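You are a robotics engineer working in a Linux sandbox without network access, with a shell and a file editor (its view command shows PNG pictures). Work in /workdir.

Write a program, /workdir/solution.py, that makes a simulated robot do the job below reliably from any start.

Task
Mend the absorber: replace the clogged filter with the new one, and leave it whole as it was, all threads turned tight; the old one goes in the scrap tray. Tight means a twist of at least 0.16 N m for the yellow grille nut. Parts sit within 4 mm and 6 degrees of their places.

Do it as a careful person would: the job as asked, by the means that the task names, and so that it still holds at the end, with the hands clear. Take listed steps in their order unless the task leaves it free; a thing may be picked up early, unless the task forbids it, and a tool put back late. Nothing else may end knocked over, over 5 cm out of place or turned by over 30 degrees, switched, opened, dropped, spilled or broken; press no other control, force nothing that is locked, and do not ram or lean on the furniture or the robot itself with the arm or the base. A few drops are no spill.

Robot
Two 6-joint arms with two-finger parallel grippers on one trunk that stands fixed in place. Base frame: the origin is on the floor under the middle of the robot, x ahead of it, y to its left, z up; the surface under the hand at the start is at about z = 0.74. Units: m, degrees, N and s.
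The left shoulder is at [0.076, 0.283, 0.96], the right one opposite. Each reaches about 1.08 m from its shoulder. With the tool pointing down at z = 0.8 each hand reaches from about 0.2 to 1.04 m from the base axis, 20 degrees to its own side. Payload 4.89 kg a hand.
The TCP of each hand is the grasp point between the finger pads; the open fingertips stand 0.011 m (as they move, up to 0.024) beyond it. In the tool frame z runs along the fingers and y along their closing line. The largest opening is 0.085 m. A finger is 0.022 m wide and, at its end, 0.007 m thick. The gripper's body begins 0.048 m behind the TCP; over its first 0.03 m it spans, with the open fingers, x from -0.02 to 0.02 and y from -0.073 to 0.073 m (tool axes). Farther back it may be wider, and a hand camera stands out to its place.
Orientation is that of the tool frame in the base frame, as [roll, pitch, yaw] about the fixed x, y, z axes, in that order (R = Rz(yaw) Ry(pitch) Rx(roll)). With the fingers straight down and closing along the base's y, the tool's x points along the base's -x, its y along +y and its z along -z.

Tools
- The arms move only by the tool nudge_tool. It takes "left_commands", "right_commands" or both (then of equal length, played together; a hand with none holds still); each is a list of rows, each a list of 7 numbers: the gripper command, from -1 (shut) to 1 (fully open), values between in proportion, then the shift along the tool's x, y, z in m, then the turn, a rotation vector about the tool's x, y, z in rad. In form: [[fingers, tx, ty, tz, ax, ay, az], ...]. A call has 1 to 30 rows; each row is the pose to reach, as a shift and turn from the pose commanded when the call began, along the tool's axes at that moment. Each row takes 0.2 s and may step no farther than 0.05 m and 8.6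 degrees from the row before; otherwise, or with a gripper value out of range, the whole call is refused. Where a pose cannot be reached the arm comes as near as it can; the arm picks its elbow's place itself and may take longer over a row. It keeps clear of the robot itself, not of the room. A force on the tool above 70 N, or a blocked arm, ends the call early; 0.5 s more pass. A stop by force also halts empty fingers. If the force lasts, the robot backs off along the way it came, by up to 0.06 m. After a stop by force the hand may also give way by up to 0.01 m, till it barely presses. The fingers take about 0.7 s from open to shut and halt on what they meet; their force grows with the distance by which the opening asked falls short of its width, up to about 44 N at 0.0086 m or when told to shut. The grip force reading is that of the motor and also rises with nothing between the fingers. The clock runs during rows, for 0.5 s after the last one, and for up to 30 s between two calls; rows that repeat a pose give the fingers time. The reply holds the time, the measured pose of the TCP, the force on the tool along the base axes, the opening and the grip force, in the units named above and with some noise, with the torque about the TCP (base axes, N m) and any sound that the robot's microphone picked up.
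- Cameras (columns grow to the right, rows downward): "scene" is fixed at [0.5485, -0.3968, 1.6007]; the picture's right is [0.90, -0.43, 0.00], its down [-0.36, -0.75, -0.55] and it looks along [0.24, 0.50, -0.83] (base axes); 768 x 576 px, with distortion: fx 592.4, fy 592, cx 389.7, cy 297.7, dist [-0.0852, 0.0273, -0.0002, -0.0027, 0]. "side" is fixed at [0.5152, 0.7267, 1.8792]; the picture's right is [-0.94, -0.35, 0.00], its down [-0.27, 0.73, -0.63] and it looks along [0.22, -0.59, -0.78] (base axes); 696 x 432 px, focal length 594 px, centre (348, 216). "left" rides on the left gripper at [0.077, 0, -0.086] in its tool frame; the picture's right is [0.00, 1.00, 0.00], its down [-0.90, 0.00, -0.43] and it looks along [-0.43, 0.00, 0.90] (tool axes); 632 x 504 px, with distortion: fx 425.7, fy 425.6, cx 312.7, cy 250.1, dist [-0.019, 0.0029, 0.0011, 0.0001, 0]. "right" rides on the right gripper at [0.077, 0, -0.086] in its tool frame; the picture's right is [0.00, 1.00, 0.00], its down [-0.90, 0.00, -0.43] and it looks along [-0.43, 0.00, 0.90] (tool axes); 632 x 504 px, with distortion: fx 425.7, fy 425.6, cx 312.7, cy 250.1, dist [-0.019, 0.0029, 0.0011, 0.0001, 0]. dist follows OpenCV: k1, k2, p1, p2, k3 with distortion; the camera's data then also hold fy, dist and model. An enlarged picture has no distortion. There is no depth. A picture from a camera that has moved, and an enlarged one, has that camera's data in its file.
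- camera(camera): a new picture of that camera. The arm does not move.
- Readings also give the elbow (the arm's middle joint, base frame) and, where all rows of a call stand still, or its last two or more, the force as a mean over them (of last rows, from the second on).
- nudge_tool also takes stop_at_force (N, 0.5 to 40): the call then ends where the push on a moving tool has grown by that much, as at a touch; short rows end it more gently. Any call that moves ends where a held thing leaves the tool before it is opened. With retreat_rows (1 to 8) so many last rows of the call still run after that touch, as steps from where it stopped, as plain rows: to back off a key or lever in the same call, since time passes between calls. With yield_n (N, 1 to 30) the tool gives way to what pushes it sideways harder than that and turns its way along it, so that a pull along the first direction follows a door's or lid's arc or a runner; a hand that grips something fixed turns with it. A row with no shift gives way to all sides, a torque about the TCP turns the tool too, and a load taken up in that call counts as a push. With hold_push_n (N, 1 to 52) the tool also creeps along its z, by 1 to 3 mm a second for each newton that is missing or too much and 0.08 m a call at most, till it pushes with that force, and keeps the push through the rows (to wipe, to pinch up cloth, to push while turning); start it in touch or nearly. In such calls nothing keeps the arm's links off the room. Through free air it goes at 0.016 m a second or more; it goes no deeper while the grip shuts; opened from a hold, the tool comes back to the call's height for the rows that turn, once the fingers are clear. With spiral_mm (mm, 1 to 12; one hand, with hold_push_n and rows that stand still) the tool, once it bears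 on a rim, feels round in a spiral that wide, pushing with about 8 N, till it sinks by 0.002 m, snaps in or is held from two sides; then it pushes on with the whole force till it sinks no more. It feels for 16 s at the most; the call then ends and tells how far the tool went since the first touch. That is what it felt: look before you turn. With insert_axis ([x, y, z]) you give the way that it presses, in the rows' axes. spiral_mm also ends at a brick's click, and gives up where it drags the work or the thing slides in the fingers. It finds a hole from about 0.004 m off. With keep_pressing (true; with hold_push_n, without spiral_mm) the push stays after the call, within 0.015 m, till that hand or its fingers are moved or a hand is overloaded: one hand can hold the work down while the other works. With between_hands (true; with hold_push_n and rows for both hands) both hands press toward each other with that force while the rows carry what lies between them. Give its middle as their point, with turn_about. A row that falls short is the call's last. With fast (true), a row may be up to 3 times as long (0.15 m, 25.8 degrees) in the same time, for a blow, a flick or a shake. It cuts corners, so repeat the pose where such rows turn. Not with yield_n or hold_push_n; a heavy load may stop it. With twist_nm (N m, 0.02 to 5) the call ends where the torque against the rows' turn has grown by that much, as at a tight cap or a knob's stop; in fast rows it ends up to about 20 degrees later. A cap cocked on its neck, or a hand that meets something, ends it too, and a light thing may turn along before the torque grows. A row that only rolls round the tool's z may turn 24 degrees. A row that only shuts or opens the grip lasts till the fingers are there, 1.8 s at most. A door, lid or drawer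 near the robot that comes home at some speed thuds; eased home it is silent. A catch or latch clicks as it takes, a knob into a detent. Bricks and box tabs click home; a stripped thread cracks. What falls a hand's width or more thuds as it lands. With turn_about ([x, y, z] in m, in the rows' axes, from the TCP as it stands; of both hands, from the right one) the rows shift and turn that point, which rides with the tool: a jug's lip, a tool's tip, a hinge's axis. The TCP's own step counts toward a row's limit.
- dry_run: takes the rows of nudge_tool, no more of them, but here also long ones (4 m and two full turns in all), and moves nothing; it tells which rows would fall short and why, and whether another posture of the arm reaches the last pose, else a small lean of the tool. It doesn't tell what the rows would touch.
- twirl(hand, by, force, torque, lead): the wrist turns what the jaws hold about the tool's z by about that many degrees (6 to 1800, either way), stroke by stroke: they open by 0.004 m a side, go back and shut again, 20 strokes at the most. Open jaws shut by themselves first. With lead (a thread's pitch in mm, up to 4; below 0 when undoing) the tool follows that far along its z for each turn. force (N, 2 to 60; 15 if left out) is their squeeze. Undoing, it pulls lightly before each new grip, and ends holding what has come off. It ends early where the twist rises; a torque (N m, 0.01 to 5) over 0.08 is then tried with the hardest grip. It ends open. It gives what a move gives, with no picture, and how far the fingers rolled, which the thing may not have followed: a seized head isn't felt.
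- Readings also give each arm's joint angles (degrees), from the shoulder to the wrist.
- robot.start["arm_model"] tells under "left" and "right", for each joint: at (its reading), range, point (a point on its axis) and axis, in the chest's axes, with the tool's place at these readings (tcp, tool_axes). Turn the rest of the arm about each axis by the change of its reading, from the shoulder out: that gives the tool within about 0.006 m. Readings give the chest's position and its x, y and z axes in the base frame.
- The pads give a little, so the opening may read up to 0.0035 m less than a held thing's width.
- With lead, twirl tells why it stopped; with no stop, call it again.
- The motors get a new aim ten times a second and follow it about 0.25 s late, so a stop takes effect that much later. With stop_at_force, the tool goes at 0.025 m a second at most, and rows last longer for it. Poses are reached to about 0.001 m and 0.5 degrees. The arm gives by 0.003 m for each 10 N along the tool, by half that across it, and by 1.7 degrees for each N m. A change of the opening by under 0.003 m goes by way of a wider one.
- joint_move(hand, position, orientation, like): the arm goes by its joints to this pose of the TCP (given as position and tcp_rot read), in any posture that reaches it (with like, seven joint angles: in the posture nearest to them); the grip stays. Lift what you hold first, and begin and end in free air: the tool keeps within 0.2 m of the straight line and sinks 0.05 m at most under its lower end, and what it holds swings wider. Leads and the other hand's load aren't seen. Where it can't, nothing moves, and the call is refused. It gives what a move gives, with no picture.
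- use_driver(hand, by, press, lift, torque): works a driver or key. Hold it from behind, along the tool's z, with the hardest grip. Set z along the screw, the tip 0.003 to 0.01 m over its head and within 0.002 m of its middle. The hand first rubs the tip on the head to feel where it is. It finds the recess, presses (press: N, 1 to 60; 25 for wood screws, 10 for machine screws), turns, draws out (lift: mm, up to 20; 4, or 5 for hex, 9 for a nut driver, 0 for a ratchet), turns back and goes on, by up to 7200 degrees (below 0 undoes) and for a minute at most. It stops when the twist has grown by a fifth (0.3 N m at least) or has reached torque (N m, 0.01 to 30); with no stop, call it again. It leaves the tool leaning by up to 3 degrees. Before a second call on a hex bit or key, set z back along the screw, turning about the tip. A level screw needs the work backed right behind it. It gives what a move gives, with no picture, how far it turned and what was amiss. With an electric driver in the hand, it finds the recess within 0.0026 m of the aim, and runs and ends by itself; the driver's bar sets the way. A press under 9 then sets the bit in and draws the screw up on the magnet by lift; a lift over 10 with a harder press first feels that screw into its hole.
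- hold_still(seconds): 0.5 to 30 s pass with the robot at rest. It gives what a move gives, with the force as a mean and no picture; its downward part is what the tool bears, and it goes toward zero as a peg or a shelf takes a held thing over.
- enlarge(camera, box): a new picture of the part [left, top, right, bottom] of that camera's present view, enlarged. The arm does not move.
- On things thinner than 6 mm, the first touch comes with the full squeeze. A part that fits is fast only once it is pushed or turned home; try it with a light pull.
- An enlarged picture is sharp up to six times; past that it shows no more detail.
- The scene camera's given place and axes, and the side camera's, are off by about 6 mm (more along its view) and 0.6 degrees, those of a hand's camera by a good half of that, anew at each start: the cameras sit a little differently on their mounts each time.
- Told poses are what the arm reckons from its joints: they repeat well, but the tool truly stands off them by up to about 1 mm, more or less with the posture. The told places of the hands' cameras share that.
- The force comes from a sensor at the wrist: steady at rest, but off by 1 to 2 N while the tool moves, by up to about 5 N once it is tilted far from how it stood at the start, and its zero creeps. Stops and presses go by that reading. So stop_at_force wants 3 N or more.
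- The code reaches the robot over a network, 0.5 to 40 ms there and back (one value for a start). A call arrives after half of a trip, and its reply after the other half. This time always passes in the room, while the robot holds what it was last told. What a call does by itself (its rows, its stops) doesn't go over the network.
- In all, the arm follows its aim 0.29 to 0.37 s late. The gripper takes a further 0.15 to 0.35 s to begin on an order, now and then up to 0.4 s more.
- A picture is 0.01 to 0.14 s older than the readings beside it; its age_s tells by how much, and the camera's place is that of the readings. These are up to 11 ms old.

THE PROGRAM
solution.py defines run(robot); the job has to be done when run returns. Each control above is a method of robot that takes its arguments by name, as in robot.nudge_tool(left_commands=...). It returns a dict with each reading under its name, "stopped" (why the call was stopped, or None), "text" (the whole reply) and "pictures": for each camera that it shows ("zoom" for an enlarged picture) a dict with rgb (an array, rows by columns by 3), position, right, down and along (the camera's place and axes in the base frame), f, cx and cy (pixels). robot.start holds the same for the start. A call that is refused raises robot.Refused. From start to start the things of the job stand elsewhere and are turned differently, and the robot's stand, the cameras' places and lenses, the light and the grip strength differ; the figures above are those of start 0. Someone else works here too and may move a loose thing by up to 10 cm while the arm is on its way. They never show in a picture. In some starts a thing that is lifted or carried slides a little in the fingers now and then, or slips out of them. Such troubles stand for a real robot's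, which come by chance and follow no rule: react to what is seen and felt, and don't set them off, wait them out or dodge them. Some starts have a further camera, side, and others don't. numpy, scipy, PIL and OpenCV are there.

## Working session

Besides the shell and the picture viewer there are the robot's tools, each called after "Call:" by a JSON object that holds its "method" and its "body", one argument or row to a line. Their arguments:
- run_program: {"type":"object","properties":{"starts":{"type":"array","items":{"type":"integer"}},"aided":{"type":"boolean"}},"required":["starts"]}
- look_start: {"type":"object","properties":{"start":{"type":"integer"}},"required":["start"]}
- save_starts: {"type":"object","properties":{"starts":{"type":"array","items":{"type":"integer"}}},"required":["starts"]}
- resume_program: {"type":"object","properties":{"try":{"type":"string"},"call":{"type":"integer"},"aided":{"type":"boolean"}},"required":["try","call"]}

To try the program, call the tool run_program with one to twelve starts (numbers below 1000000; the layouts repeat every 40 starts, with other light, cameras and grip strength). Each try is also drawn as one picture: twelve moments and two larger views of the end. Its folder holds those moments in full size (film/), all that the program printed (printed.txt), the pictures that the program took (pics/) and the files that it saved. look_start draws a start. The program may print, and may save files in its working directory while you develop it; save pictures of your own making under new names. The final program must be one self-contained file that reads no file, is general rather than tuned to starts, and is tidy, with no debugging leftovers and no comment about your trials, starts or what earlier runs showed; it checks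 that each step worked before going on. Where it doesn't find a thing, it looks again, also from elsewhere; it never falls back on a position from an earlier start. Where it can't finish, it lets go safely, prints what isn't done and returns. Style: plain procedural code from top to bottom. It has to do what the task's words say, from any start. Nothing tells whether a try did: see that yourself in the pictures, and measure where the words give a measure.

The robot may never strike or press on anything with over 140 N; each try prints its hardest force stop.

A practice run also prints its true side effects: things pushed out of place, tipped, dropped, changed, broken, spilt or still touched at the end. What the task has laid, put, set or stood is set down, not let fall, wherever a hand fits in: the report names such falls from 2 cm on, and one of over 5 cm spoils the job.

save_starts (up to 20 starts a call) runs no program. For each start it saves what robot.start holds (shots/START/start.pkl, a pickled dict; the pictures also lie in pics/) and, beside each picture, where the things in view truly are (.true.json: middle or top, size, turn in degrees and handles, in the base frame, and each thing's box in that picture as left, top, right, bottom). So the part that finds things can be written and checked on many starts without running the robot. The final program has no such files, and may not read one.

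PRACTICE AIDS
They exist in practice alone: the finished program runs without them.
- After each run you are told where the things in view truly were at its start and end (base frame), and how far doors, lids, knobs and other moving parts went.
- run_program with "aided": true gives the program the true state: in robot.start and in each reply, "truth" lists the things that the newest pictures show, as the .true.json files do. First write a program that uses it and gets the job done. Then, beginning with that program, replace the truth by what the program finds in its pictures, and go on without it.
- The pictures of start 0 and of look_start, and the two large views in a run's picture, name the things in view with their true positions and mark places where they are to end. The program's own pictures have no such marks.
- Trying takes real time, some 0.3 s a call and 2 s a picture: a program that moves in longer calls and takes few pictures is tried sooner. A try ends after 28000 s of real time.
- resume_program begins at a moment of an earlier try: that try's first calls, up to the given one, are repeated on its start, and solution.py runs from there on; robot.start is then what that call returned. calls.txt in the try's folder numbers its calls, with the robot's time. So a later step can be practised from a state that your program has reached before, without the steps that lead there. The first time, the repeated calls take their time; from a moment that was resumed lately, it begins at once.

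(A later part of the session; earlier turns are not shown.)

View /workdir/tmp/scenes0.jpg

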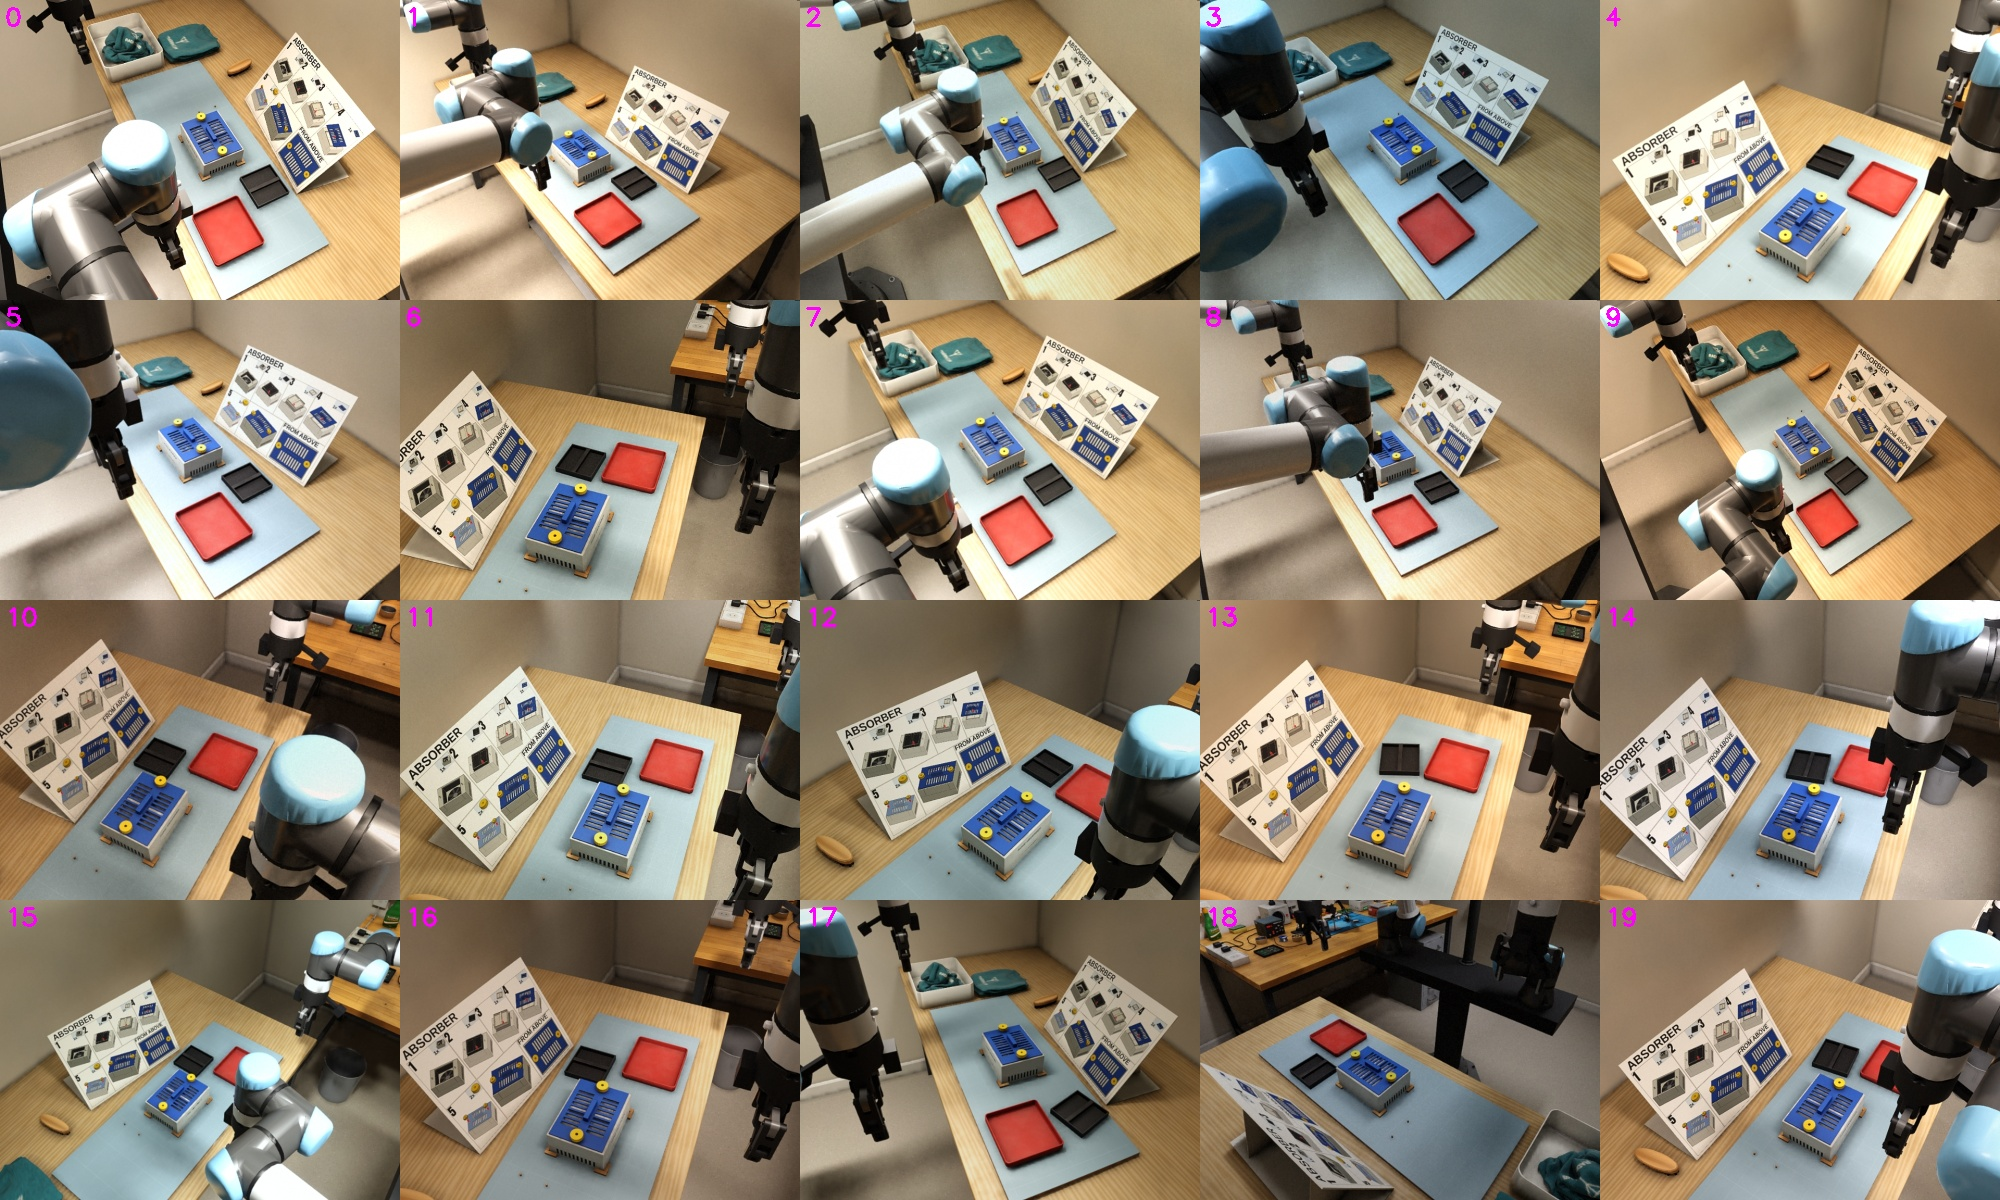

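View /workdir/tmp/scenes1.jpg

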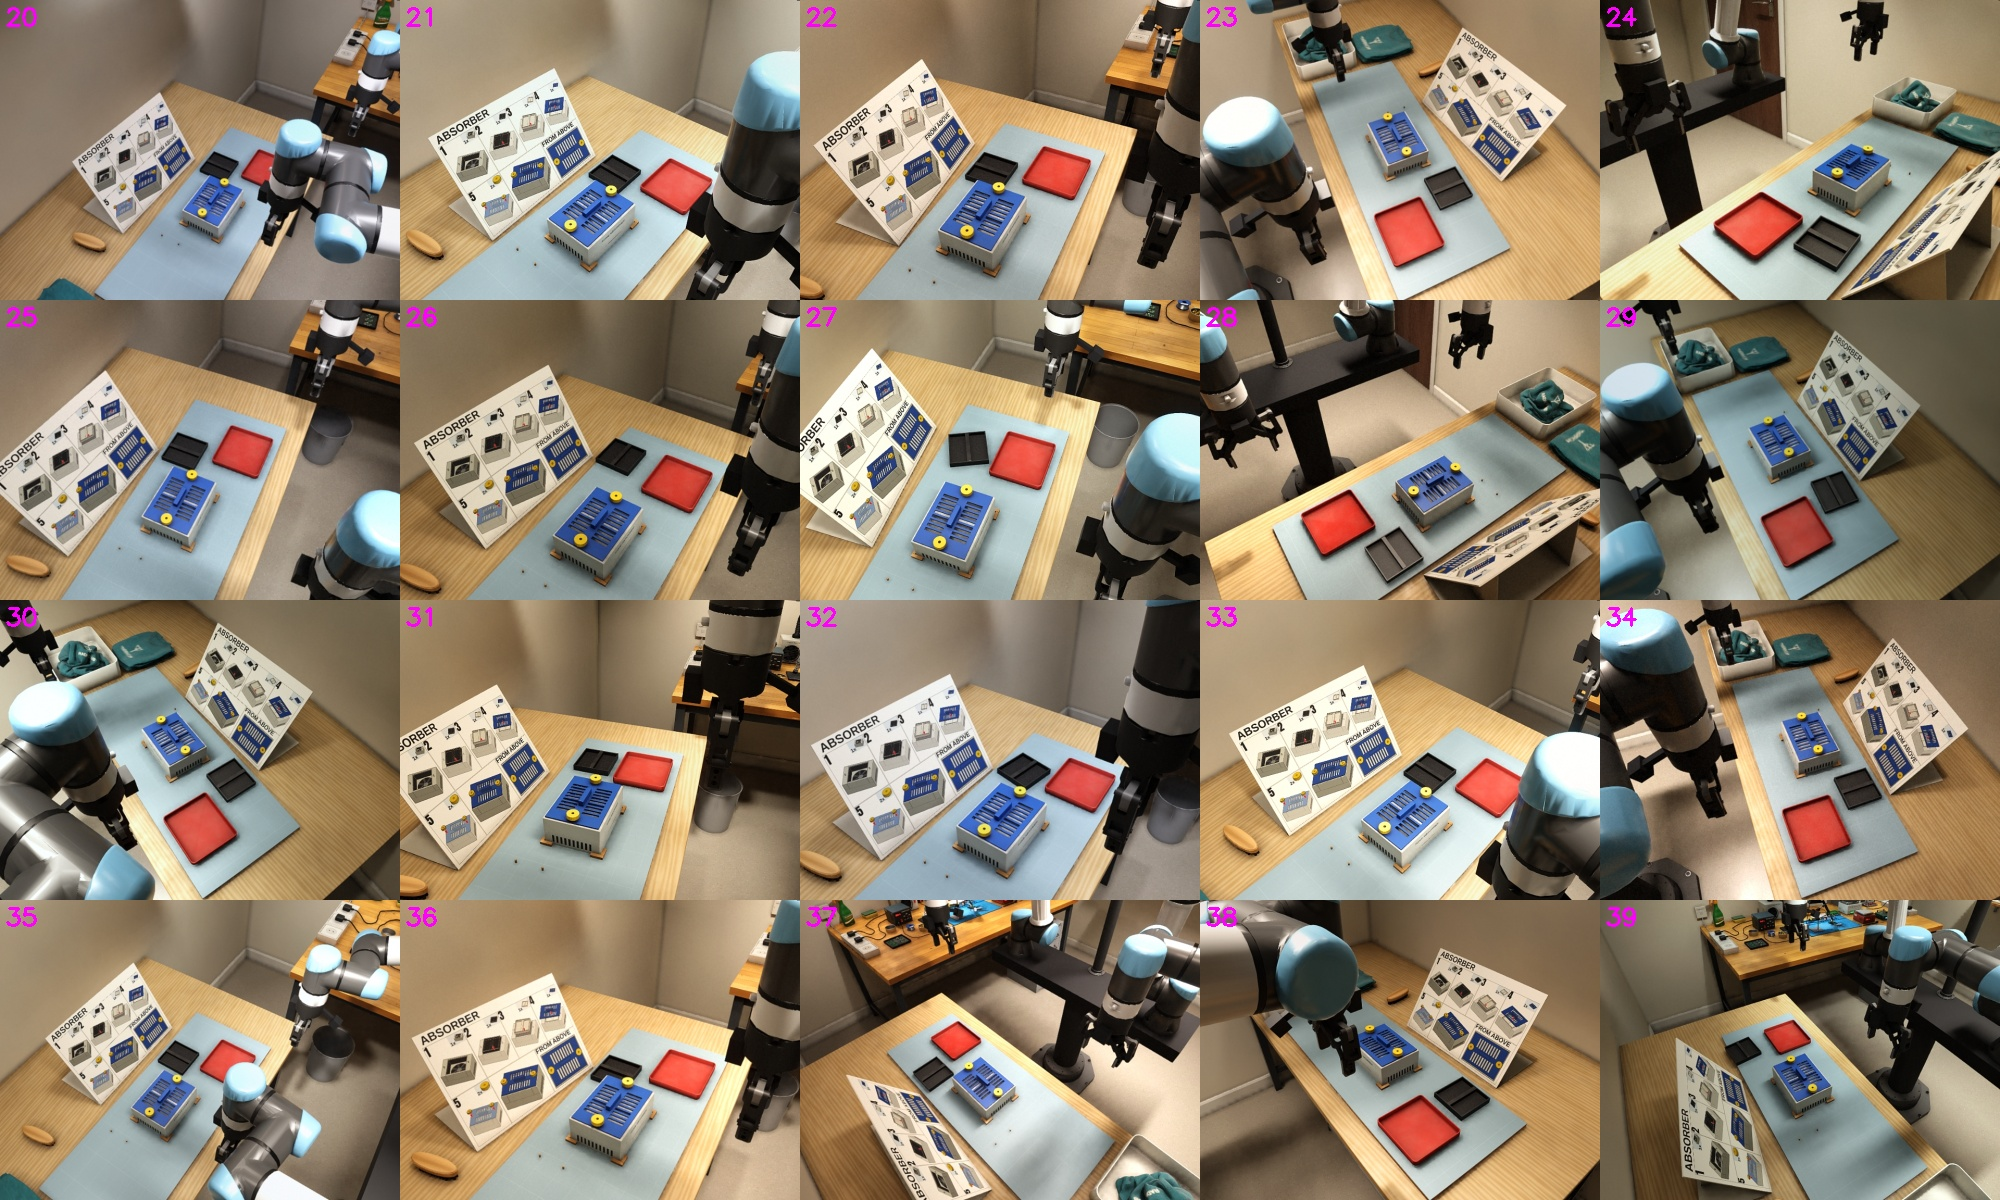

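```bash
cd /workdir; cat > tmp/summ2.py <<'E'
import json,pickle,glob,numpy as np
names=set()
for i in range(40):
    s=pickle.load(open(f'shots/{i}/start.pkl','rb'))
    th={}
    for f in glob.glob(f'shots/{i}/pics/*.true.json'):
        for t in json.load(open(f))['things']:
            if 'centre' in t: th[t['name']]=t; names.add((t['name'],tuple(t['size'])))
    g=th.get('blue grille');n=th.get('new filter');tr=th.get('scrap tray')
    f=lambda t:(None if t is None else (np.round(np.array(t['centre'][:2])-g['centre'][:2],3).tolist(),t['yaw']))
    print(i,len(s['pictures']),g['centre'],g['yaw'],'new',f(n),'tray',f(tr), 'cam',s['pictures']['scene']['position'].round(2), s['pictures']['right']['f'])
print(names)
E
python3 tmp/summ2.py
```

```text
0 4 [0.82, 0.12, 0.837] -90.0 new ([0.085, -0.195], -90.0) tray ([-0.082, -0.27], -90.0) cam [ 0.55 -0.4   1.6 ] 425.7
1 4 [0.82, 0.07, 0.837] -90.0 new ([0.085, -0.195], -90.0) tray ([-0.082, -0.27], -90.0) cam [ 0.28 -0.81  1.65] 425.7
2 4 [0.82, 0.07, 0.837] -90.0 new ([0.099, -0.167], -88.0) tray ([-0.082, -0.27], -90.0) cam [ 0.44 -0.69  1.84] 425.7
3 4 [0.87, 0.02, 0.837] -90.0 new ([0.085, -0.195], -90.0) tray None cam [ 0.48 -0.54  1.55] 425.7
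4 4 [0.82, 0.17, 0.837] -90.0 new ([0.103, -0.286], 95.0) tray ([-0.082, -0.27], -90.0) cam [0.48 0.65 1.5 ] 425.7
5 4 [0.82, 0.12, 0.837] -90.0 new ([0.085, -0.195], -90.0) tray ([-0.082, -0.27], -90.0) cam [ 0.48 -0.52  1.46] 425.7
6 4 [0.82, 0.17, 0.837] -90.0 new ([0.07, -0.242], 177.0) tray ([-0.082, -0.27], -90.0) cam [0.57 0.64 1.49] 425.7
7 4 [0.87, 0.12, 0.837] -90.0 new ([0.085, -0.195], -90.0) tray ([-0.082, -0.27], -90.0) cam [ 0.56 -0.43  1.57] 425.7
8 4 [0.82, 0.12, 0.837] -90.0 new ([0.085, -0.195], -90.0) tray ([-0.082, -0.27], -90.0) cam [ 0.37 -0.82  1.63] 425.7
9 4 [0.82, 0.12, 0.837] -90.0 new ([0.068, -0.175], 95.0) tray ([-0.082, -0.27], -90.0) cam [ 0.41 -0.54  1.9 ] 425.7
10 4 [0.87, 0.02, 0.837] -90.0 new ([0.085, -0.195], -90.0) tray ([-0.082, -0.27], -90.0) cam [0.52 0.39 1.59] 425.7
11 4 [0.87, 0.22, 0.837] -90.0 new ([0.085, -0.195], -90.0) tray ([-0.082, -0.27], -90.0) cam [0.7  0.7  1.54] 425.7
12 4 [0.87, 0.12, 0.837] -90.0 new ([0.073, -0.27], -93.0) tray ([-0.082, -0.27], -90.0) cam [0.5  0.56 1.51] 425.7
13 4 [0.82, 0.07, 0.837] -90.0 new ([0.076, -0.23], -160.0) tray ([-0.082, -0.27], -90.0) cam [0.61 0.53 1.52] 425.7
14 4 [0.82, 0.22, 0.837] -90.0 new ([0.074, -0.223], 10.0) tray ([-0.082, -0.27], -90.0) cam [0.6  0.73 1.51] 425.7
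15 4 [0.87, 0.02, 0.837] -90.0 new ([0.085, -0.195], -90.0) tray ([-0.082, -0.27], -90.0) cam [0.36 0.57 1.84] 425.7
16 4 [0.82, 0.12, 0.837] -90.0 new ([0.085, -0.195], -90.0) tray ([-0.082, -0.27], -90.0) cam [0.61 0.57 1.52] 425.7
17 4 [0.92, 0.22, 0.837] -90.0 new ([0.084, -0.27], 108.0) tray ([-0.082, -0.27], -90.0) cam [ 0.61 -0.51  1.42] 425.7
18 4 [0.82, 0.22, 0.837] -90.0 new ([0.085, -0.195], -90.0) tray ([-0.082, -0.27], -90.0) cam [1.24 0.68 1.42] 425.7
19 4 [0.82, 0.07, 0.837] -90.0 new ([0.082, -0.216], -172.0) tray ([-0.082, -0.27], -90.0) cam [0.59 0.54 1.58] 425.7
20 4 [0.92, 0.22, 0.837] -90.0 new ([0.085, -0.195], -90.0) tray ([-0.082, -0.27], -90.0) cam [0.55 0.9  1.81] 425.7
21 4 [0.92, 0.22, 0.837] -90.0 new ([0.085, -0.195], -90.0) tray ([-0.082, -0.27], -90.0) cam [0.51 0.66 1.52] 425.7
22 4 [0.87, 0.22, 0.837] -90.0 new ([0.085, -0.195], -90.0) tray ([-0.082, -0.27], -90.0) cam [0.57 0.71 1.48] 425.7
23 4 [0.82, 0.12, 0.837] -90.0 new ([0.085, -0.195], -90.0) tray ([-0.082, -0.27], -90.0) cam [ 0.59 -0.42  1.6 ] 425.7
24 4 [0.82, 0.12, 0.837] -90.0 new ([0.077, -0.208], 95.0) tray ([-0.082, -0.27], -90.0) cam [ 1.18 -0.51  1.32] 425.7
25 4 [0.87, 0.17, 0.837] -90.0 new ([0.085, -0.195], -90.0) tray ([-0.082, -0.27], -90.0) cam [0.62 0.57 1.64] 425.7
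26 4 [0.82, 0.12, 0.837] -90.0 new ([0.106, -0.282], -1.0) tray ([-0.082, -0.27], -90.0) cam [0.52 0.56 1.51] 425.7
27 4 [0.82, 0.12, 0.837] -90.0 new ([0.08, -0.253], 27.0) tray ([-0.082, -0.27], -90.0) cam [0.58 0.48 1.6 ] 425.7
28 4 [0.82, 0.12, 0.837] -90.0 new ([0.085, -0.195], -90.0) tray ([-0.082, -0.27], -90.0) cam [ 1.25 -0.28  1.55] 425.7
29 4 [0.87, 0.07, 0.837] -90.0 new ([0.078, -0.216], -7.0) tray ([-0.082, -0.27], -90.0) cam [ 0.64 -0.5   1.55] 425.7
30 4 [0.82, 0.22, 0.837] -90.0 new ([0.085, -0.195], -90.0) tray ([-0.082, -0.27], -90.0) cam [ 0.57 -0.32  1.57] 425.7
31 4 [0.87, 0.12, 0.837] -90.0 new ([0.071, -0.276], 0.0) tray ([-0.082, -0.27], -90.0) cam [0.61 0.75 1.36] 425.7
32 4 [0.87, 0.07, 0.837] -90.0 new ([0.079, -0.229], -11.0) tray ([-0.082, -0.27], -90.0) cam [0.54 0.58 1.47] 425.7
33 4 [0.87, 0.02, 0.837] -90.0 new ([0.085, -0.195], -90.0) tray ([-0.082, -0.27], -90.0) cam [0.48 0.43 1.55] 425.7
34 4 [0.82, 0.12, 0.837] -90.0 new ([0.085, -0.195], -90.0) tray ([-0.082, -0.27], -90.0) cam [ 0.59 -0.44  1.54] 425.7
35 4 [0.82, 0.12, 0.837] -90.0 new ([0.085, -0.195], -90.0) tray ([-0.082, -0.27], -90.0) cam [0.37 0.57 1.87] 425.7
36 4 [0.87, 0.22, 0.837] -90.0 new ([0.087, -0.18], -90.0) tray ([-0.082, -0.27], -90.0) cam [0.57 0.77 1.45] 425.7
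37 4 [0.82, 0.12, 0.837] -90.0 new ([0.085, -0.195], -90.0) tray ([-0.082, -0.27], -90.0) cam [1.11 0.52 1.55] 425.7
38 4 [0.82, 0.02, 0.837] -90.0 new ([0.082, -0.262], 89.0) tray ([-0.082, -0.27], -90.0) cam [ 0.39 -0.63  1.43] 425.7
39 4 [0.82, 0.12, 0.837] -90.0 new ([0.112, -0.284], -174.0) tray ([-0.082, -0.27], -90.0) cam [1.09 0.62 1.51] 425.7
{('blue grille', (0.17, 0.126, 0.02)), ('new filter', (0.11, 0.11, 0.018)), ('white dust filter', (0.11, 0.11, 0.018)), ('scrap tray', (0.16, 0.15, 0.022)), ('absorber housing', (0.176, 0.136, 0.085)), ('absorber work board', (0.86, 0.34, 0.021)), ('yellow grille nut', (0.028, 0.028, 0.016))}
```

```bash
cd /workdir; cat > solution.py <<'E'
import numpy as np, cv2, pickle
from scipy.spatial.transform import Rotation as Rot

def pose(r,h):
    return np.array(r[h+'_position']), Rot.from_euler('xyz', r[h+'_tcp_rot'], degrees=True)

def run(robot):
    r=robot.start
    print([m for m in dir(robot) if not m.startswith('_')])
    z=robot.enlarge(camera='scene', box=[0,140,380,480])
    print(z['text'])
    z=robot.enlarge(camera='scene', box=[0,200,190,400])
    z=robot.enlarge(camera='scene', box=[150,150,350,350])
    z=robot.enlarge(camera='scene', box=[20,300,220,480])
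    z=robot.enlarge(camera='scene', box=[180,260,380,440])
    z=robot.enlarge(camera='scene', box=[280,330,500,540])
    z=robot.enlarge(camera='scene', box=[220,480,340,570])
    print(z['pictures']['zoom']['rgb'].shape)
    r=robot.nudge_tool(left_commands=[[1,0,0,0,0,0,0]])
    print(r['text'], r.keys(), r['pictures'].keys())
    r=robot.camera(camera='left')
    print(r['text'], r.keys(), r['pictures'].keys())
E
```

```text
(no output)
```

Call:
{"method": "run_program", "body": {
  "starts": [4],
  "aided": true
}}

```text
start 4: the program ran to its end; ended at 2 s after 9 calls; force stops 0; side effects: none; picture: runs/003_start4/film.png
truly, at the start (base frame, m): new filter middle [0.923, -0.116, 0.761], turned 95.0 degrees; white dust filter middle [0.82, 0.17, 0.817], turned -90.0 degrees; blue grille middle [0.82, 0.17, 0.837], turned -90.0 degrees; yellow grille nut middle [0.82, 0.243, 0.839], turned -90.0 degrees; yellow grille nut middle [0.82, 0.097, 0.839], turned -90.0 degrees; scrap tray top [0.738, -0.1, 0.756], turned -90.0 degrees; scrap tray middle [0.738, -0.1, 0.763], turned -90.0 degrees; absorber housing middle [0.82, 0.17, 0.795], turned -90.0 degrees
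truly, at the end (base frame, m): new filter middle [0.923, -0.116, 0.761], turned 95.0 degrees; white dust filter middle [0.82, 0.17, 0.817], turned -90.0 degrees; blue grille middle [0.82, 0.17, 0.837], turned -90.0 degrees; yellow grille nut middle [0.82, 0.243, 0.839], turned -90.0 degrees; yellow grille nut middle [0.82, 0.097, 0.839], turned -90.0 degrees; scrap tray top [0.738, -0.1, 0.756], turned -90.0 degrees; scrap tray middle [0.738, -0.1, 0.763], turned -90.0 degrees; absorber housing middle [0.82, 0.17, 0.795], turned -90.0 degrees
['Refused', 'start']
1.65 times; it has an f, cx and cy of its own
(576, 768, 3)
time_s: 1.8
left_position: [0.5028, 0.247, 1.0676]
left_tcp_rot: [-179.9, 0.0, 179.9]
left_ft_force: [-0.5, 0.0, -0.3]
left_mean force: [-0.29, -0.07, -0.34]
left_torque: [0.01, -0.08, 0.02]
left_grip_width: 0.0851
left_grasp_force: 0.1
left_joint angles: [4.9, -3.9, 0.0, 104.9, 101.0, 89.9, 4.8]
left_elbow: [0.0301, 0.416, 1.3839]
right_position: [0.631, -0.1871, 1.0311]
right_tcp_rot: [180.0, 0.0, 179.9]
right_ft_force: [-0.2, -0.3, -0.3]
right_mean force: [-0.13, 0.03, -0.07]
right_torque: [0.05, -0.04, 0.0]
right_grip_width: 0.0851
right_grasp_force: 0.1
right_joint angles: [9.6, 16.6, 0.0, 87.3, 103.8, 90.0, 9.7]
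right_elbow: [0.1789, -0.3929, 1.3671]
left joints allow a turn about the tool's z of: [180.0, -170.0]
chest position: [0.0, -0.0, 0.9601]
chest axes: [[1.0, 0.0, 0.0], [0.0, 1.0, 0.0], [0.0, 0.0, 1.0]] dict_keys(['stopped', 'text', 'time_s', 'left_position', 'left_tcp_rot', 'left_ft_force', 'left_mean force', 'left_torque', 'left_grip_width', 'left_grasp_force', 'left_joint angles', 'left_elbow', 'right_position', 'right_tcp_rot', 'right_ft_force', 'right_mean force', 'right_torque', 'right_grip_width', 'right_grasp_force', 'right_joint angles', 'right_elbow', "left joints allow a turn about the tool's z of", 'chest position', 'chest axes', 'truth', 'pictures']) dict_keys([])
taken dict_keys(['stopped', 'text', 'taken', 'truth', 'pictures']) dict_keys(['left'])
```

```bash
cd /workdir; ls -R runs/003_start4; cat runs/003_start4/calls.txt
```

```text
runs/003_start4:
calls.txt
film
film.png
pics
printed.txt
solution.py

runs/003_start4/film:
00_0s.png
01_0s.png
02_0s.png
03_0s.png
04_0s.png
05_0s.png
06_2s.png
07_2s.png
08_2s.png
09_2s.png
10_2s.png
11_2s.png

runs/003_start4/pics:
000_left.json
000_left.png
000_right.json
000_right.png
000_scene.json
000_scene.png
000_side.json
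000_side.png
001_zoom.json
001_zoom.png
002_zoom.json
002_zoom.png
003_zoom.json
003_zoom.png
004_zoom.json
004_zoom.png
005_zoom.json
005_zoom.png
006_zoom.json
006_zoom.png
007_zoom.json
007_zoom.png
009_left.json
009_left.png
1 0.1 s enlarge
2 0.1 s enlarge
3 0.1 s enlarge
4 0.1 s enlarge
5 0.1 s enlarge
6 0.1 s enlarge
7 0.2 s enlarge
8 1.8 s nudge_tool
9 1.8 s camera
```

View /workdir/runs/003_start4/pics/001_zoom.png

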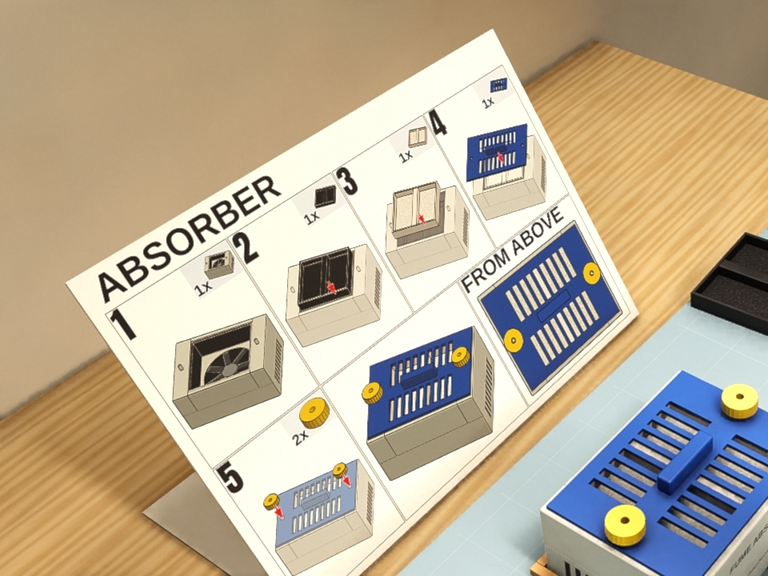

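```bash
cd /workdir; cat > tmp/mont.py <<'E'
import sys,cv2,numpy as np
out=sys.argv[1]; cols=int(sys.argv[2]); w=int(sys.argv[3]); fs=sys.argv[4:]
ims=[]
for f in fs:
    a=cv2.imread(f); s=w/a.shape[1]
    a=cv2.resize(a,None,fx=s,fy=s,interpolation=cv2.INTER_AREA if s<1 else cv2.INTER_CUBIC)
    cv2.putText(a,'/'.join(f.split('/')[-3:]).replace('/pics','')[-34:],(4,14),0,0.45,(255,0,255),1)
    ims.append(a)
h=max(a.shape[0] for a in ims)
ims=[np.pad(a,((0,h-a.shape[0]),(0,max(0,w-a.shape[1])),(0,0)))[:,:w] for a in ims]
while len(ims)%cols: ims.append(np.zeros_like(ims[0]))
cv2.imwrite(out,np.vstack([np.hstack(ims[i:i+cols]) for i in range(0,len(ims),cols)]))
E
python3 tmp/mont.py tmp/m.jpg 3 640 runs/003_start4/pics/00[2-7]_zoom.png
```

```text
(no output)
```

View /workdir/tmp/m.jpg

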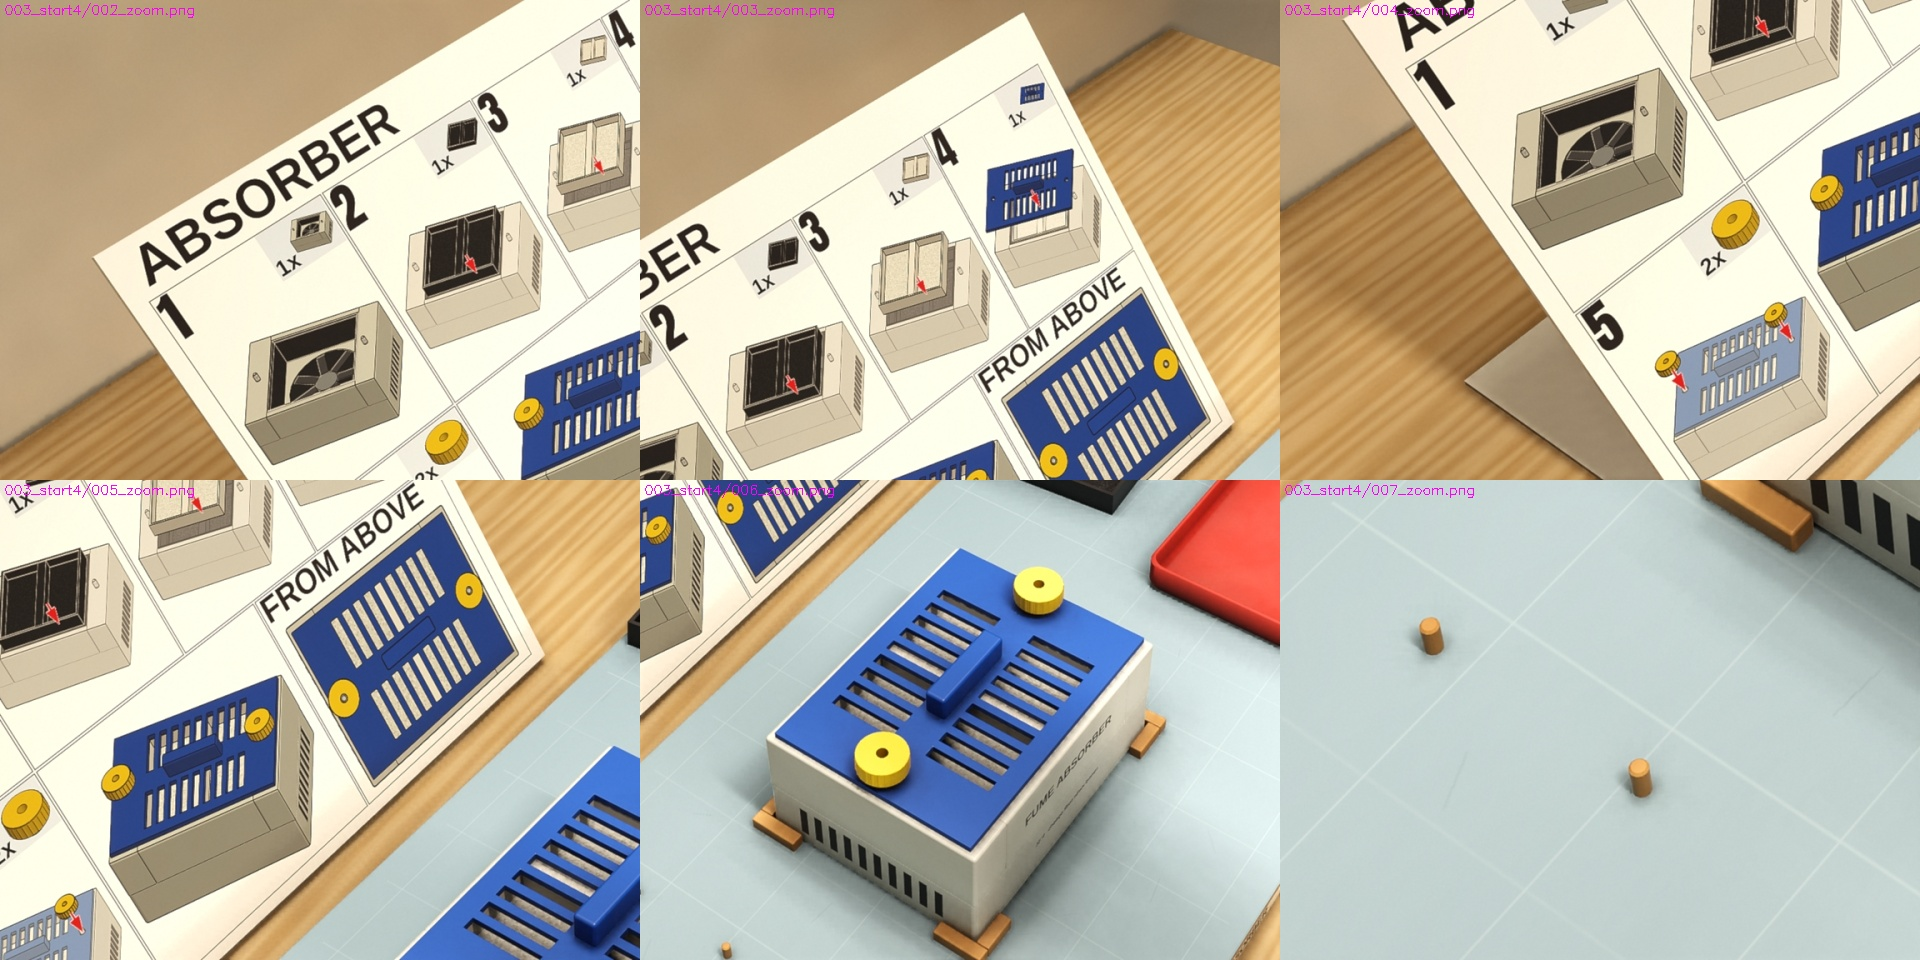

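```bash
cd /workdir; cat > tmp/arm.py <<'E'
import pickle,numpy as np
np.set_printoptions(precision=4,suppress=True,linewidth=160)
for i in range(0,40,3):
    s=pickle.load(open(f'shots/{i}/start.pkl','rb'))
    for h in ('left','right'):
        m=s['arm_model'][h]; P=np.array(m['point']); A=np.array(m['axis']); t=np.array(m['tcp'])
        n=A[1]
        def pl(v): return v-n*(v@n)
        print(i,h,P[0],'L1',np.linalg.norm(pl(P[3]-P[1])).round(4),'L2',np.linalg.norm(pl(P[4]-P[3])).round(4),'off',((t-P[0])@n).round(4),'d5',((t-P[5])@A[5]).round(4),'d6',((t-P[5])@A[6]).round(4), m['at'], (np.array(s[h+'_position'])-t-s['chest position']))
print(m['range'])
E
python3 tmp/arm.py
```

```text
0 left [0.06 0.42 0.  ] L1 0.425 L2 0.392 off -0.134 d5 0.1 d6 -0.242 [-6.56, -1.15, 0.0, 98.73, 97.52, 90.02, -6.56] [ 0.0001 -0.0002  0.0001]
0 right [ 0.06 -0.42  0.  ] L1 0.425 L2 0.392 off 0.1341 d5 -0.1 d6 0.242 [10.45, 8.22, 0.0, 97.55, 105.78, 89.98, 10.45] [-0.0002 -0.0004  0.0001]
3 left [0.06 0.42 0.  ] L1 0.425 L2 0.392 off -0.1342 d5 0.1001 d6 -0.242 [15.64, 7.79, 0.0, 96.71, 104.52, 89.96, 15.63] [ 0.0001 -0.0001  0.0001]
3 right [ 0.06 -0.42  0.  ] L1 0.425 L2 0.3921 off 0.134 d5 -0.0999 d6 0.2421 [9.57, -0.22, 0.0, 93.97, 93.84, 89.99, 9.56] [ 0.     -0.0001  0.    ]
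6 left [0.06 0.42 0.  ] L1 0.425 L2 0.3919 off -0.134 d5 0.1 d6 -0.2421 [2.2, -7.19, 0.0, 102.28, 95.14, 89.99, 2.2] [-0.     -0.0001  0.    ]
6 right [ 0.06 -0.42  0.  ] L1 0.425 L2 0.3919 off 0.1341 d5 -0.1 d6 0.2421 [13.36, 5.54, 0.0, 99.82, 105.34, 89.97, 13.37] [-0.0002 -0.0003 -0.0001]
9 left [0.06 0.42 0.  ] L1 0.425 L2 0.3921 off -0.134 d5 0.0999 d6 -0.2421 [-9.06, -0.68, 0.0, 95.7, 95.03, 89.98, -9.11] [ 0.0002 -0.0003 -0.0001]
9 right [ 0.06 -0.42  0.  ] L1 0.425 L2 0.392 off 0.1335 d5 -0.0999 d6 0.2421 [8.5, -0.41, 0.0, 100.82, 100.36, 90.13, 8.51] [-0.0001 -0.0004  0.    ]
12 left [0.06 0.42 0.  ] L1 0.425 L2 0.392 off -0.1342 d5 0.1 d6 -0.242 [0.12, 2.48, 0.0, 102.26, 104.76, 89.96, 0.12] [ 0.0003 -0.0001 -0.0001]
12 right [ 0.06 -0.42  0.  ] L1 0.425 L2 0.392 off 0.134 d5 -0.1001 d6 0.2421 [-0.36, 11.67, 0.0, 95.84, 107.42, 89.98, -0.4] [ 0.0001 -0.0001  0.    ]
15 left [0.06 0.42 0.  ] L1 0.425 L2 0.3921 off -0.1341 d5 0.1 d6 -0.2421 [13.61, 5.32, 0.0, 97.75, 103.12, 89.97, 13.62] [ 0.0001 -0.0002  0.0001]
15 right [ 0.06 -0.42  0.  ] L1 0.425 L2 0.392 off 0.134 d5 -0.1 d6 0.2421 [-0.09, 7.73, 0.0, 93.01, 100.71, 90.0, -0.11] [-0.0002 -0.0001  0.    ]
18 left [0.06 0.42 0.  ] L1 0.425 L2 0.392 off -0.1342 d5 0.1001 d6 -0.242 [-22.42, 6.17, 0.0, 86.77, 92.9, 89.98, -22.46] [ 0.0004 -0.0004 -0.0001]
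18 right [ 0.06 -0.42  0.  ] L1 0.425 L2 0.392 off 0.1341 d5 -0.1 d6 0.242 [8.32, 19.29, 0.0, 80.29, 99.55, 89.98, 8.33] [-0.     -0.0004  0.    ]
21 left [0.06 0.42 0.  ] L1 0.425 L2 0.392 off -0.134 d5 0.1 d6 -0.2421 [-10.85, -1.22, 0.0, 97.24, 96.0, 90.0, -10.88] [ 0.0001 -0.0002 -0.0002]
21 right [ 0.06 -0.42  0.  ] L1 0.425 L2 0.3919 off 0.1343 d5 -0.0999 d6 0.2421 [19.89, 11.36, 0.0, 87.47, 98.88, 89.92, 19.94] [-0.0002 -0.0003  0.    ]
24 left [0.06 0.42 0.  ] L1 0.425 L2 0.392 off -0.134 d5 0.1 d6 -0.242 [-7.52, 17.38, 0.0, 83.96, 101.34, 90.0, -7.56] [-0.0001 -0.0003  0.0001]
24 right [ 0.06 -0.42  0.  ] L1 0.425 L2 0.392 off 0.1339 d5 -0.1 d6 0.2421 [0.0, 13.01, 0.0, 93.89, 106.93, 90.02, 0.13] [-0.0004 -0.0002  0.0002]
27 left [0.06 0.42 0.  ] L1 0.425 L2 0.392 off -0.1338 d5 0.1 d6 -0.242 [4.1, -5.14, 0.0, 103.14, 98.05, 90.06, 4.05] [ 0.     -0.0002  0.0001]
27 right [ 0.06 -0.42  0.  ] L1 0.425 L2 0.392 off 0.134 d5 -0.1 d6 0.242 [6.61, 23.84, 0.0, 79.52, 103.38, 90.0, 6.63] [-0.     -0.0005  0.    ]
30 left [0.06 0.42 0.  ] L1 0.425 L2 0.392 off -0.134 d5 0.1001 d6 -0.242 [-17.57, 3.36, 0.0, 102.98, 106.35, 89.99, -17.57] [ 0.0001 -0.0004 -0.0005]
30 right [ 0.06 -0.42  0.  ] L1 0.425 L2 0.392 off 0.1342 d5 -0.1 d6 0.2421 [23.16, 15.07, 0.0, 83.85, 98.96, 89.95, 23.19] [ 0.0003 -0.0002 -0.0003]
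33 left [0.06 0.42 0.  ] L1 0.425 L2 0.392 off -0.1341 d5 0.1 d6 -0.242 [10.16, 1.27, 0.0, 99.2, 100.49, 89.99, 10.11] [ 0.0001 -0.0003 -0.0002]
33 right [ 0.06 -0.42  0.  ] L1 0.425 L2 0.392 off 0.134 d5 -0.1 d6 0.242 [-4.3, 12.28, 0.0, 84.34, 96.62, 90.0, -4.29] [-0.0001 -0.0002 -0.0004]
36 left [0.06 0.42 0.  ] L1 0.425 L2 0.392 off -0.134 d5 0.0999 d6 -0.242 [-7.49, 2.16, 0.0, 98.69, 100.85, 90.0, -7.51] [-0.     -0.0004 -0.0002]
36 right [ 0.06 -0.42  0.  ] L1 0.425 L2 0.392 off 0.1342 d5 -0.1 d6 0.242 [19.51, 11.08, 0.0, 88.54, 99.67, 89.97, 19.58] [-0.0001 -0.0005 -0.0002]
39 left [0.06 0.42 0.  ] L1 0.425 L2 0.392 off -0.134 d5 0.1 d6 -0.2421 [0.7, 16.21, 0.0, 88.47, 104.66, 90.0, 0.67] [ 0.0003 -0.0003 -0.0002]
39 right [ 0.06 -0.42  0.  ] L1 0.425 L2 0.392 off 0.1339 d5 -0.1 d6 0.242 [1.02, 8.91, 0.0, 87.71, 96.79, 90.02, 1.1] [ 0.      0.     -0.0001]
[[-170.0, 170.0], [-95.0, 112.0], [0.0, 0.0], [2.0, 164.0], [-66.0, 273.0], [-170.0, 170.0], [-175.0, 175.0]]
```

```bash
cd /workdir; cat > tmp/reach.py <<'E'
import json,pickle,glob,numpy as np
from scipy.spatial.transform import Rotation as Rot
def stretch(h,p,z):
    b=np.array([0.06,0.42 if h=='left' else -0.42,0.96]); off=-0.134 if h=='left' else 0.134
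    W=p-0.242*z-b
    phi=np.arctan2(W[1],W[0])-np.arcsin(off/np.hypot(W[0],W[1]))
    n=np.array([-np.sin(phi),np.cos(phi),0])
    a5=np.cross(z,n); a5/=np.linalg.norm(a5)
    W4=W-0.1*a5; W4-=n*(W4@n)
    return np.linalg.norm(W4)
def elbow(d):
    c=(d*d-0.425**2-0.392**2)/(2*0.425*0.392)
    return np.degrees(np.arccos(min(c,1)))
D=np.array([0,0,-1.])
if __name__=='__main__':
  seen=set()
  for i in range(40):
    th={}
    for f in glob.glob(f'shots/{i}/pics/*.true.json'):
        for t in json.load(open(f))['things']:
            if 'centre' in t: th[t['name']]=t
    g=np.array(th['blue grille']['centre']); n=np.array(th['new filter']['centre'])
    def m(p): return '%4.0f/%4.0f'%tuple(1000*(0.817-stretch(h,np.array(p),D)) for h in('left','right'))
    print(i,g[:2],'nutL',m(g+[0,.073,0.025]),'nutR',m(g+[0,-.073,0.025]),'mid',m(g+[0,0,0.03]),'new',m(n),th['new filter']['yaw'],'tray',m(g+[-.082,-.27,-0.03]))
E
python3 tmp/reach.py
```

```text
0 [0.82 0.12] nutL  120/ -62 nutR   67/  22 mid   95/ -19 new  -54/  13 -90.0 tray   36/ 193
1 [0.82 0.07] nutL  105/ -32 nutR   44/  47 mid   76/   9 new  -81/  31 -90.0 tray    3/ 210
2 [0.82 0.07] nutL  105/ -32 nutR   44/  47 mid   76/   9 new  -78/   8 -88.0 tray    3/ 210
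3 [0.87 0.02] nutL   40/ -44 nutR  -24/  25 mid   10/  -9 new -150/  -2 -90.0 tray  -68/ 175
4 [0.82 0.17] nutL  133/ -94 nutR   88/  -5 mid  112/ -49 new  -91/  11 95.0 tray   68/ 173
5 [0.82 0.12] nutL  120/ -62 nutR   67/  22 mid   95/ -19 new  -54/  13 -90.0 tray   36/ 193
6 [0.82 0.17] nutL  133/ -94 nutR   88/  -5 mid  112/ -49 new  -40/  26 177.0 tray   68/ 173
7 [0.87 0.12] nutL   72/-101 nutR   22/ -21 mid   49/ -60 new  -98/ -34 -90.0 tray   -3/ 146
8 [0.82 0.12] nutL  120/ -62 nutR   67/  22 mid   95/ -19 new  -54/  13 -90.0 tray   36/ 193
9 [0.82 0.12] nutL  120/ -62 nutR   67/  22 mid   95/ -19 new  -29/  21 95.0 tray   36/ 193
10 [0.87 0.02] nutL   40/ -44 nutR  -24/  25 mid   10/  -9 new -150/  -2 -90.0 tray  -68/ 175
11 [0.87 0.22] nutL   94/-164 nutR   59/ -74 mid   78/-119 new  -53/ -75 -90.0 tray   56/ 106
12 [0.87 0.12] nutL   72/-101 nutR   22/ -21 mid   49/ -60 new -126/   2 -93.0 tray   -3/ 146
13 [0.82 0.07] nutL  105/ -32 nutR   44/  47 mid   76/   9 new  -93/  51 -160.0 tray    3/ 210
14 [0.82 0.22] nutL  143/-127 nutR  106/ -34 mid  126/ -80 new  -10/  -7 10.0 tray   97/ 150
15 [0.87 0.02] nutL   40/ -44 nutR  -24/  25 mid   10/  -9 new -150/  -2 -90.0 tray  -68/ 175
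16 [0.82 0.12] nutL  120/ -62 nutR   67/  22 mid   95/ -19 new  -54/  13 -90.0 tray   36/ 193
17 [0.92 0.22] nutL   45/-202 nutR   12/-116 mid   30/-158 new -130/ -89 108.0 tray   13/  61
18 [0.82 0.22] nutL  143/-127 nutR  106/ -34 mid  126/ -80 new   -7/ -30 -90.0 tray   97/ 150
19 [0.82 0.07] nutL  105/ -32 nutR   44/  47 mid   76/   9 new  -90/  41 -172.0 tray    3/ 210
20 [0.92 0.22] nutL   45/-202 nutR   12/-116 mid   30/-158 new  -99/-120 -90.0 tray   13/  61
21 [0.92 0.22] nutL   45/-202 nutR   12/-116 mid   30/-158 new  -99/-120 -90.0 tray   13/  61
22 [0.87 0.22] nutL   94/-164 nutR   59/ -74 mid   78/-119 new  -53/ -75 -90.0 tray   56/ 106
23 [0.82 0.12] nutL  120/ -62 nutR   67/  22 mid   95/ -19 new  -54/  13 -90.0 tray   36/ 193
24 [0.82 0.12] nutL  120/ -62 nutR   67/  22 mid   95/ -19 new  -54/  25 95.0 tray   36/ 193
25 [0.87 0.17] nutL   84/-132 nutR   42/ -47 mid   65/ -88 new  -75/ -53 -90.0 tray   27/ 127
26 [0.82 0.12] nutL  120/ -62 nutR   67/  22 mid   95/ -19 new -119/  22 -1.0 tray   36/ 193
27 [0.82 0.12] nutL  120/ -62 nutR   67/  22 mid   95/ -19 new  -81/  38 27.0 tray   36/ 193
28 [0.82 0.12] nutL  120/ -62 nutR   67/  22 mid   95/ -19 new  -54/  13 -90.0 tray   36/ 193
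29 [0.87 0.07] nutL   58/ -72 nutR    0/   3 mid   31/ -33 new -128/  -4 -7.0 tray  -34/ 162
30 [0.82 0.22] nutL  143/-127 nutR  106/ -34 mid  126/ -80 new   -7/ -30 -90.0 tray   97/ 150
31 [0.87 0.12] nutL   72/-101 nutR   22/ -21 mid   49/ -60 new -128/   6 0.0 tray   -3/ 146
32 [0.87 0.07] nutL   58/ -72 nutR    0/   3 mid   31/ -33 new -136/  -1 -11.0 tray  -34/ 162
33 [0.87 0.02] nutL   40/ -44 nutR  -24/  25 mid   10/  -9 new -150/  -2 -90.0 tray  -68/ 175
34 [0.82 0.12] nutL  120/ -62 nutR   67/  22 mid   95/ -19 new  -54/  13 -90.0 tray   36/ 193
35 [0.82 0.12] nutL  120/ -62 nutR   67/  22 mid   95/ -19 new  -54/  13 -90.0 tray   36/ 193
36 [0.87 0.22] nutL   94/-164 nutR   59/ -74 mid   78/-119 new  -49/ -83 -90.0 tray   56/ 106
37 [0.82 0.12] nutL  120/ -62 nutR   67/  22 mid   95/ -19 new  -54/  13 -90.0 tray   36/ 193
38 [0.82 0.02] nutL   86/  -3 nutR   19/  70 mid   54/  35 new -147/  66 89.0 tray  -31/ 224
39 [0.82 0.12] nutL  120/ -62 nutR   67/  22 mid   95/ -19 new -125/  17 -174.0 tray   36/ 193
```

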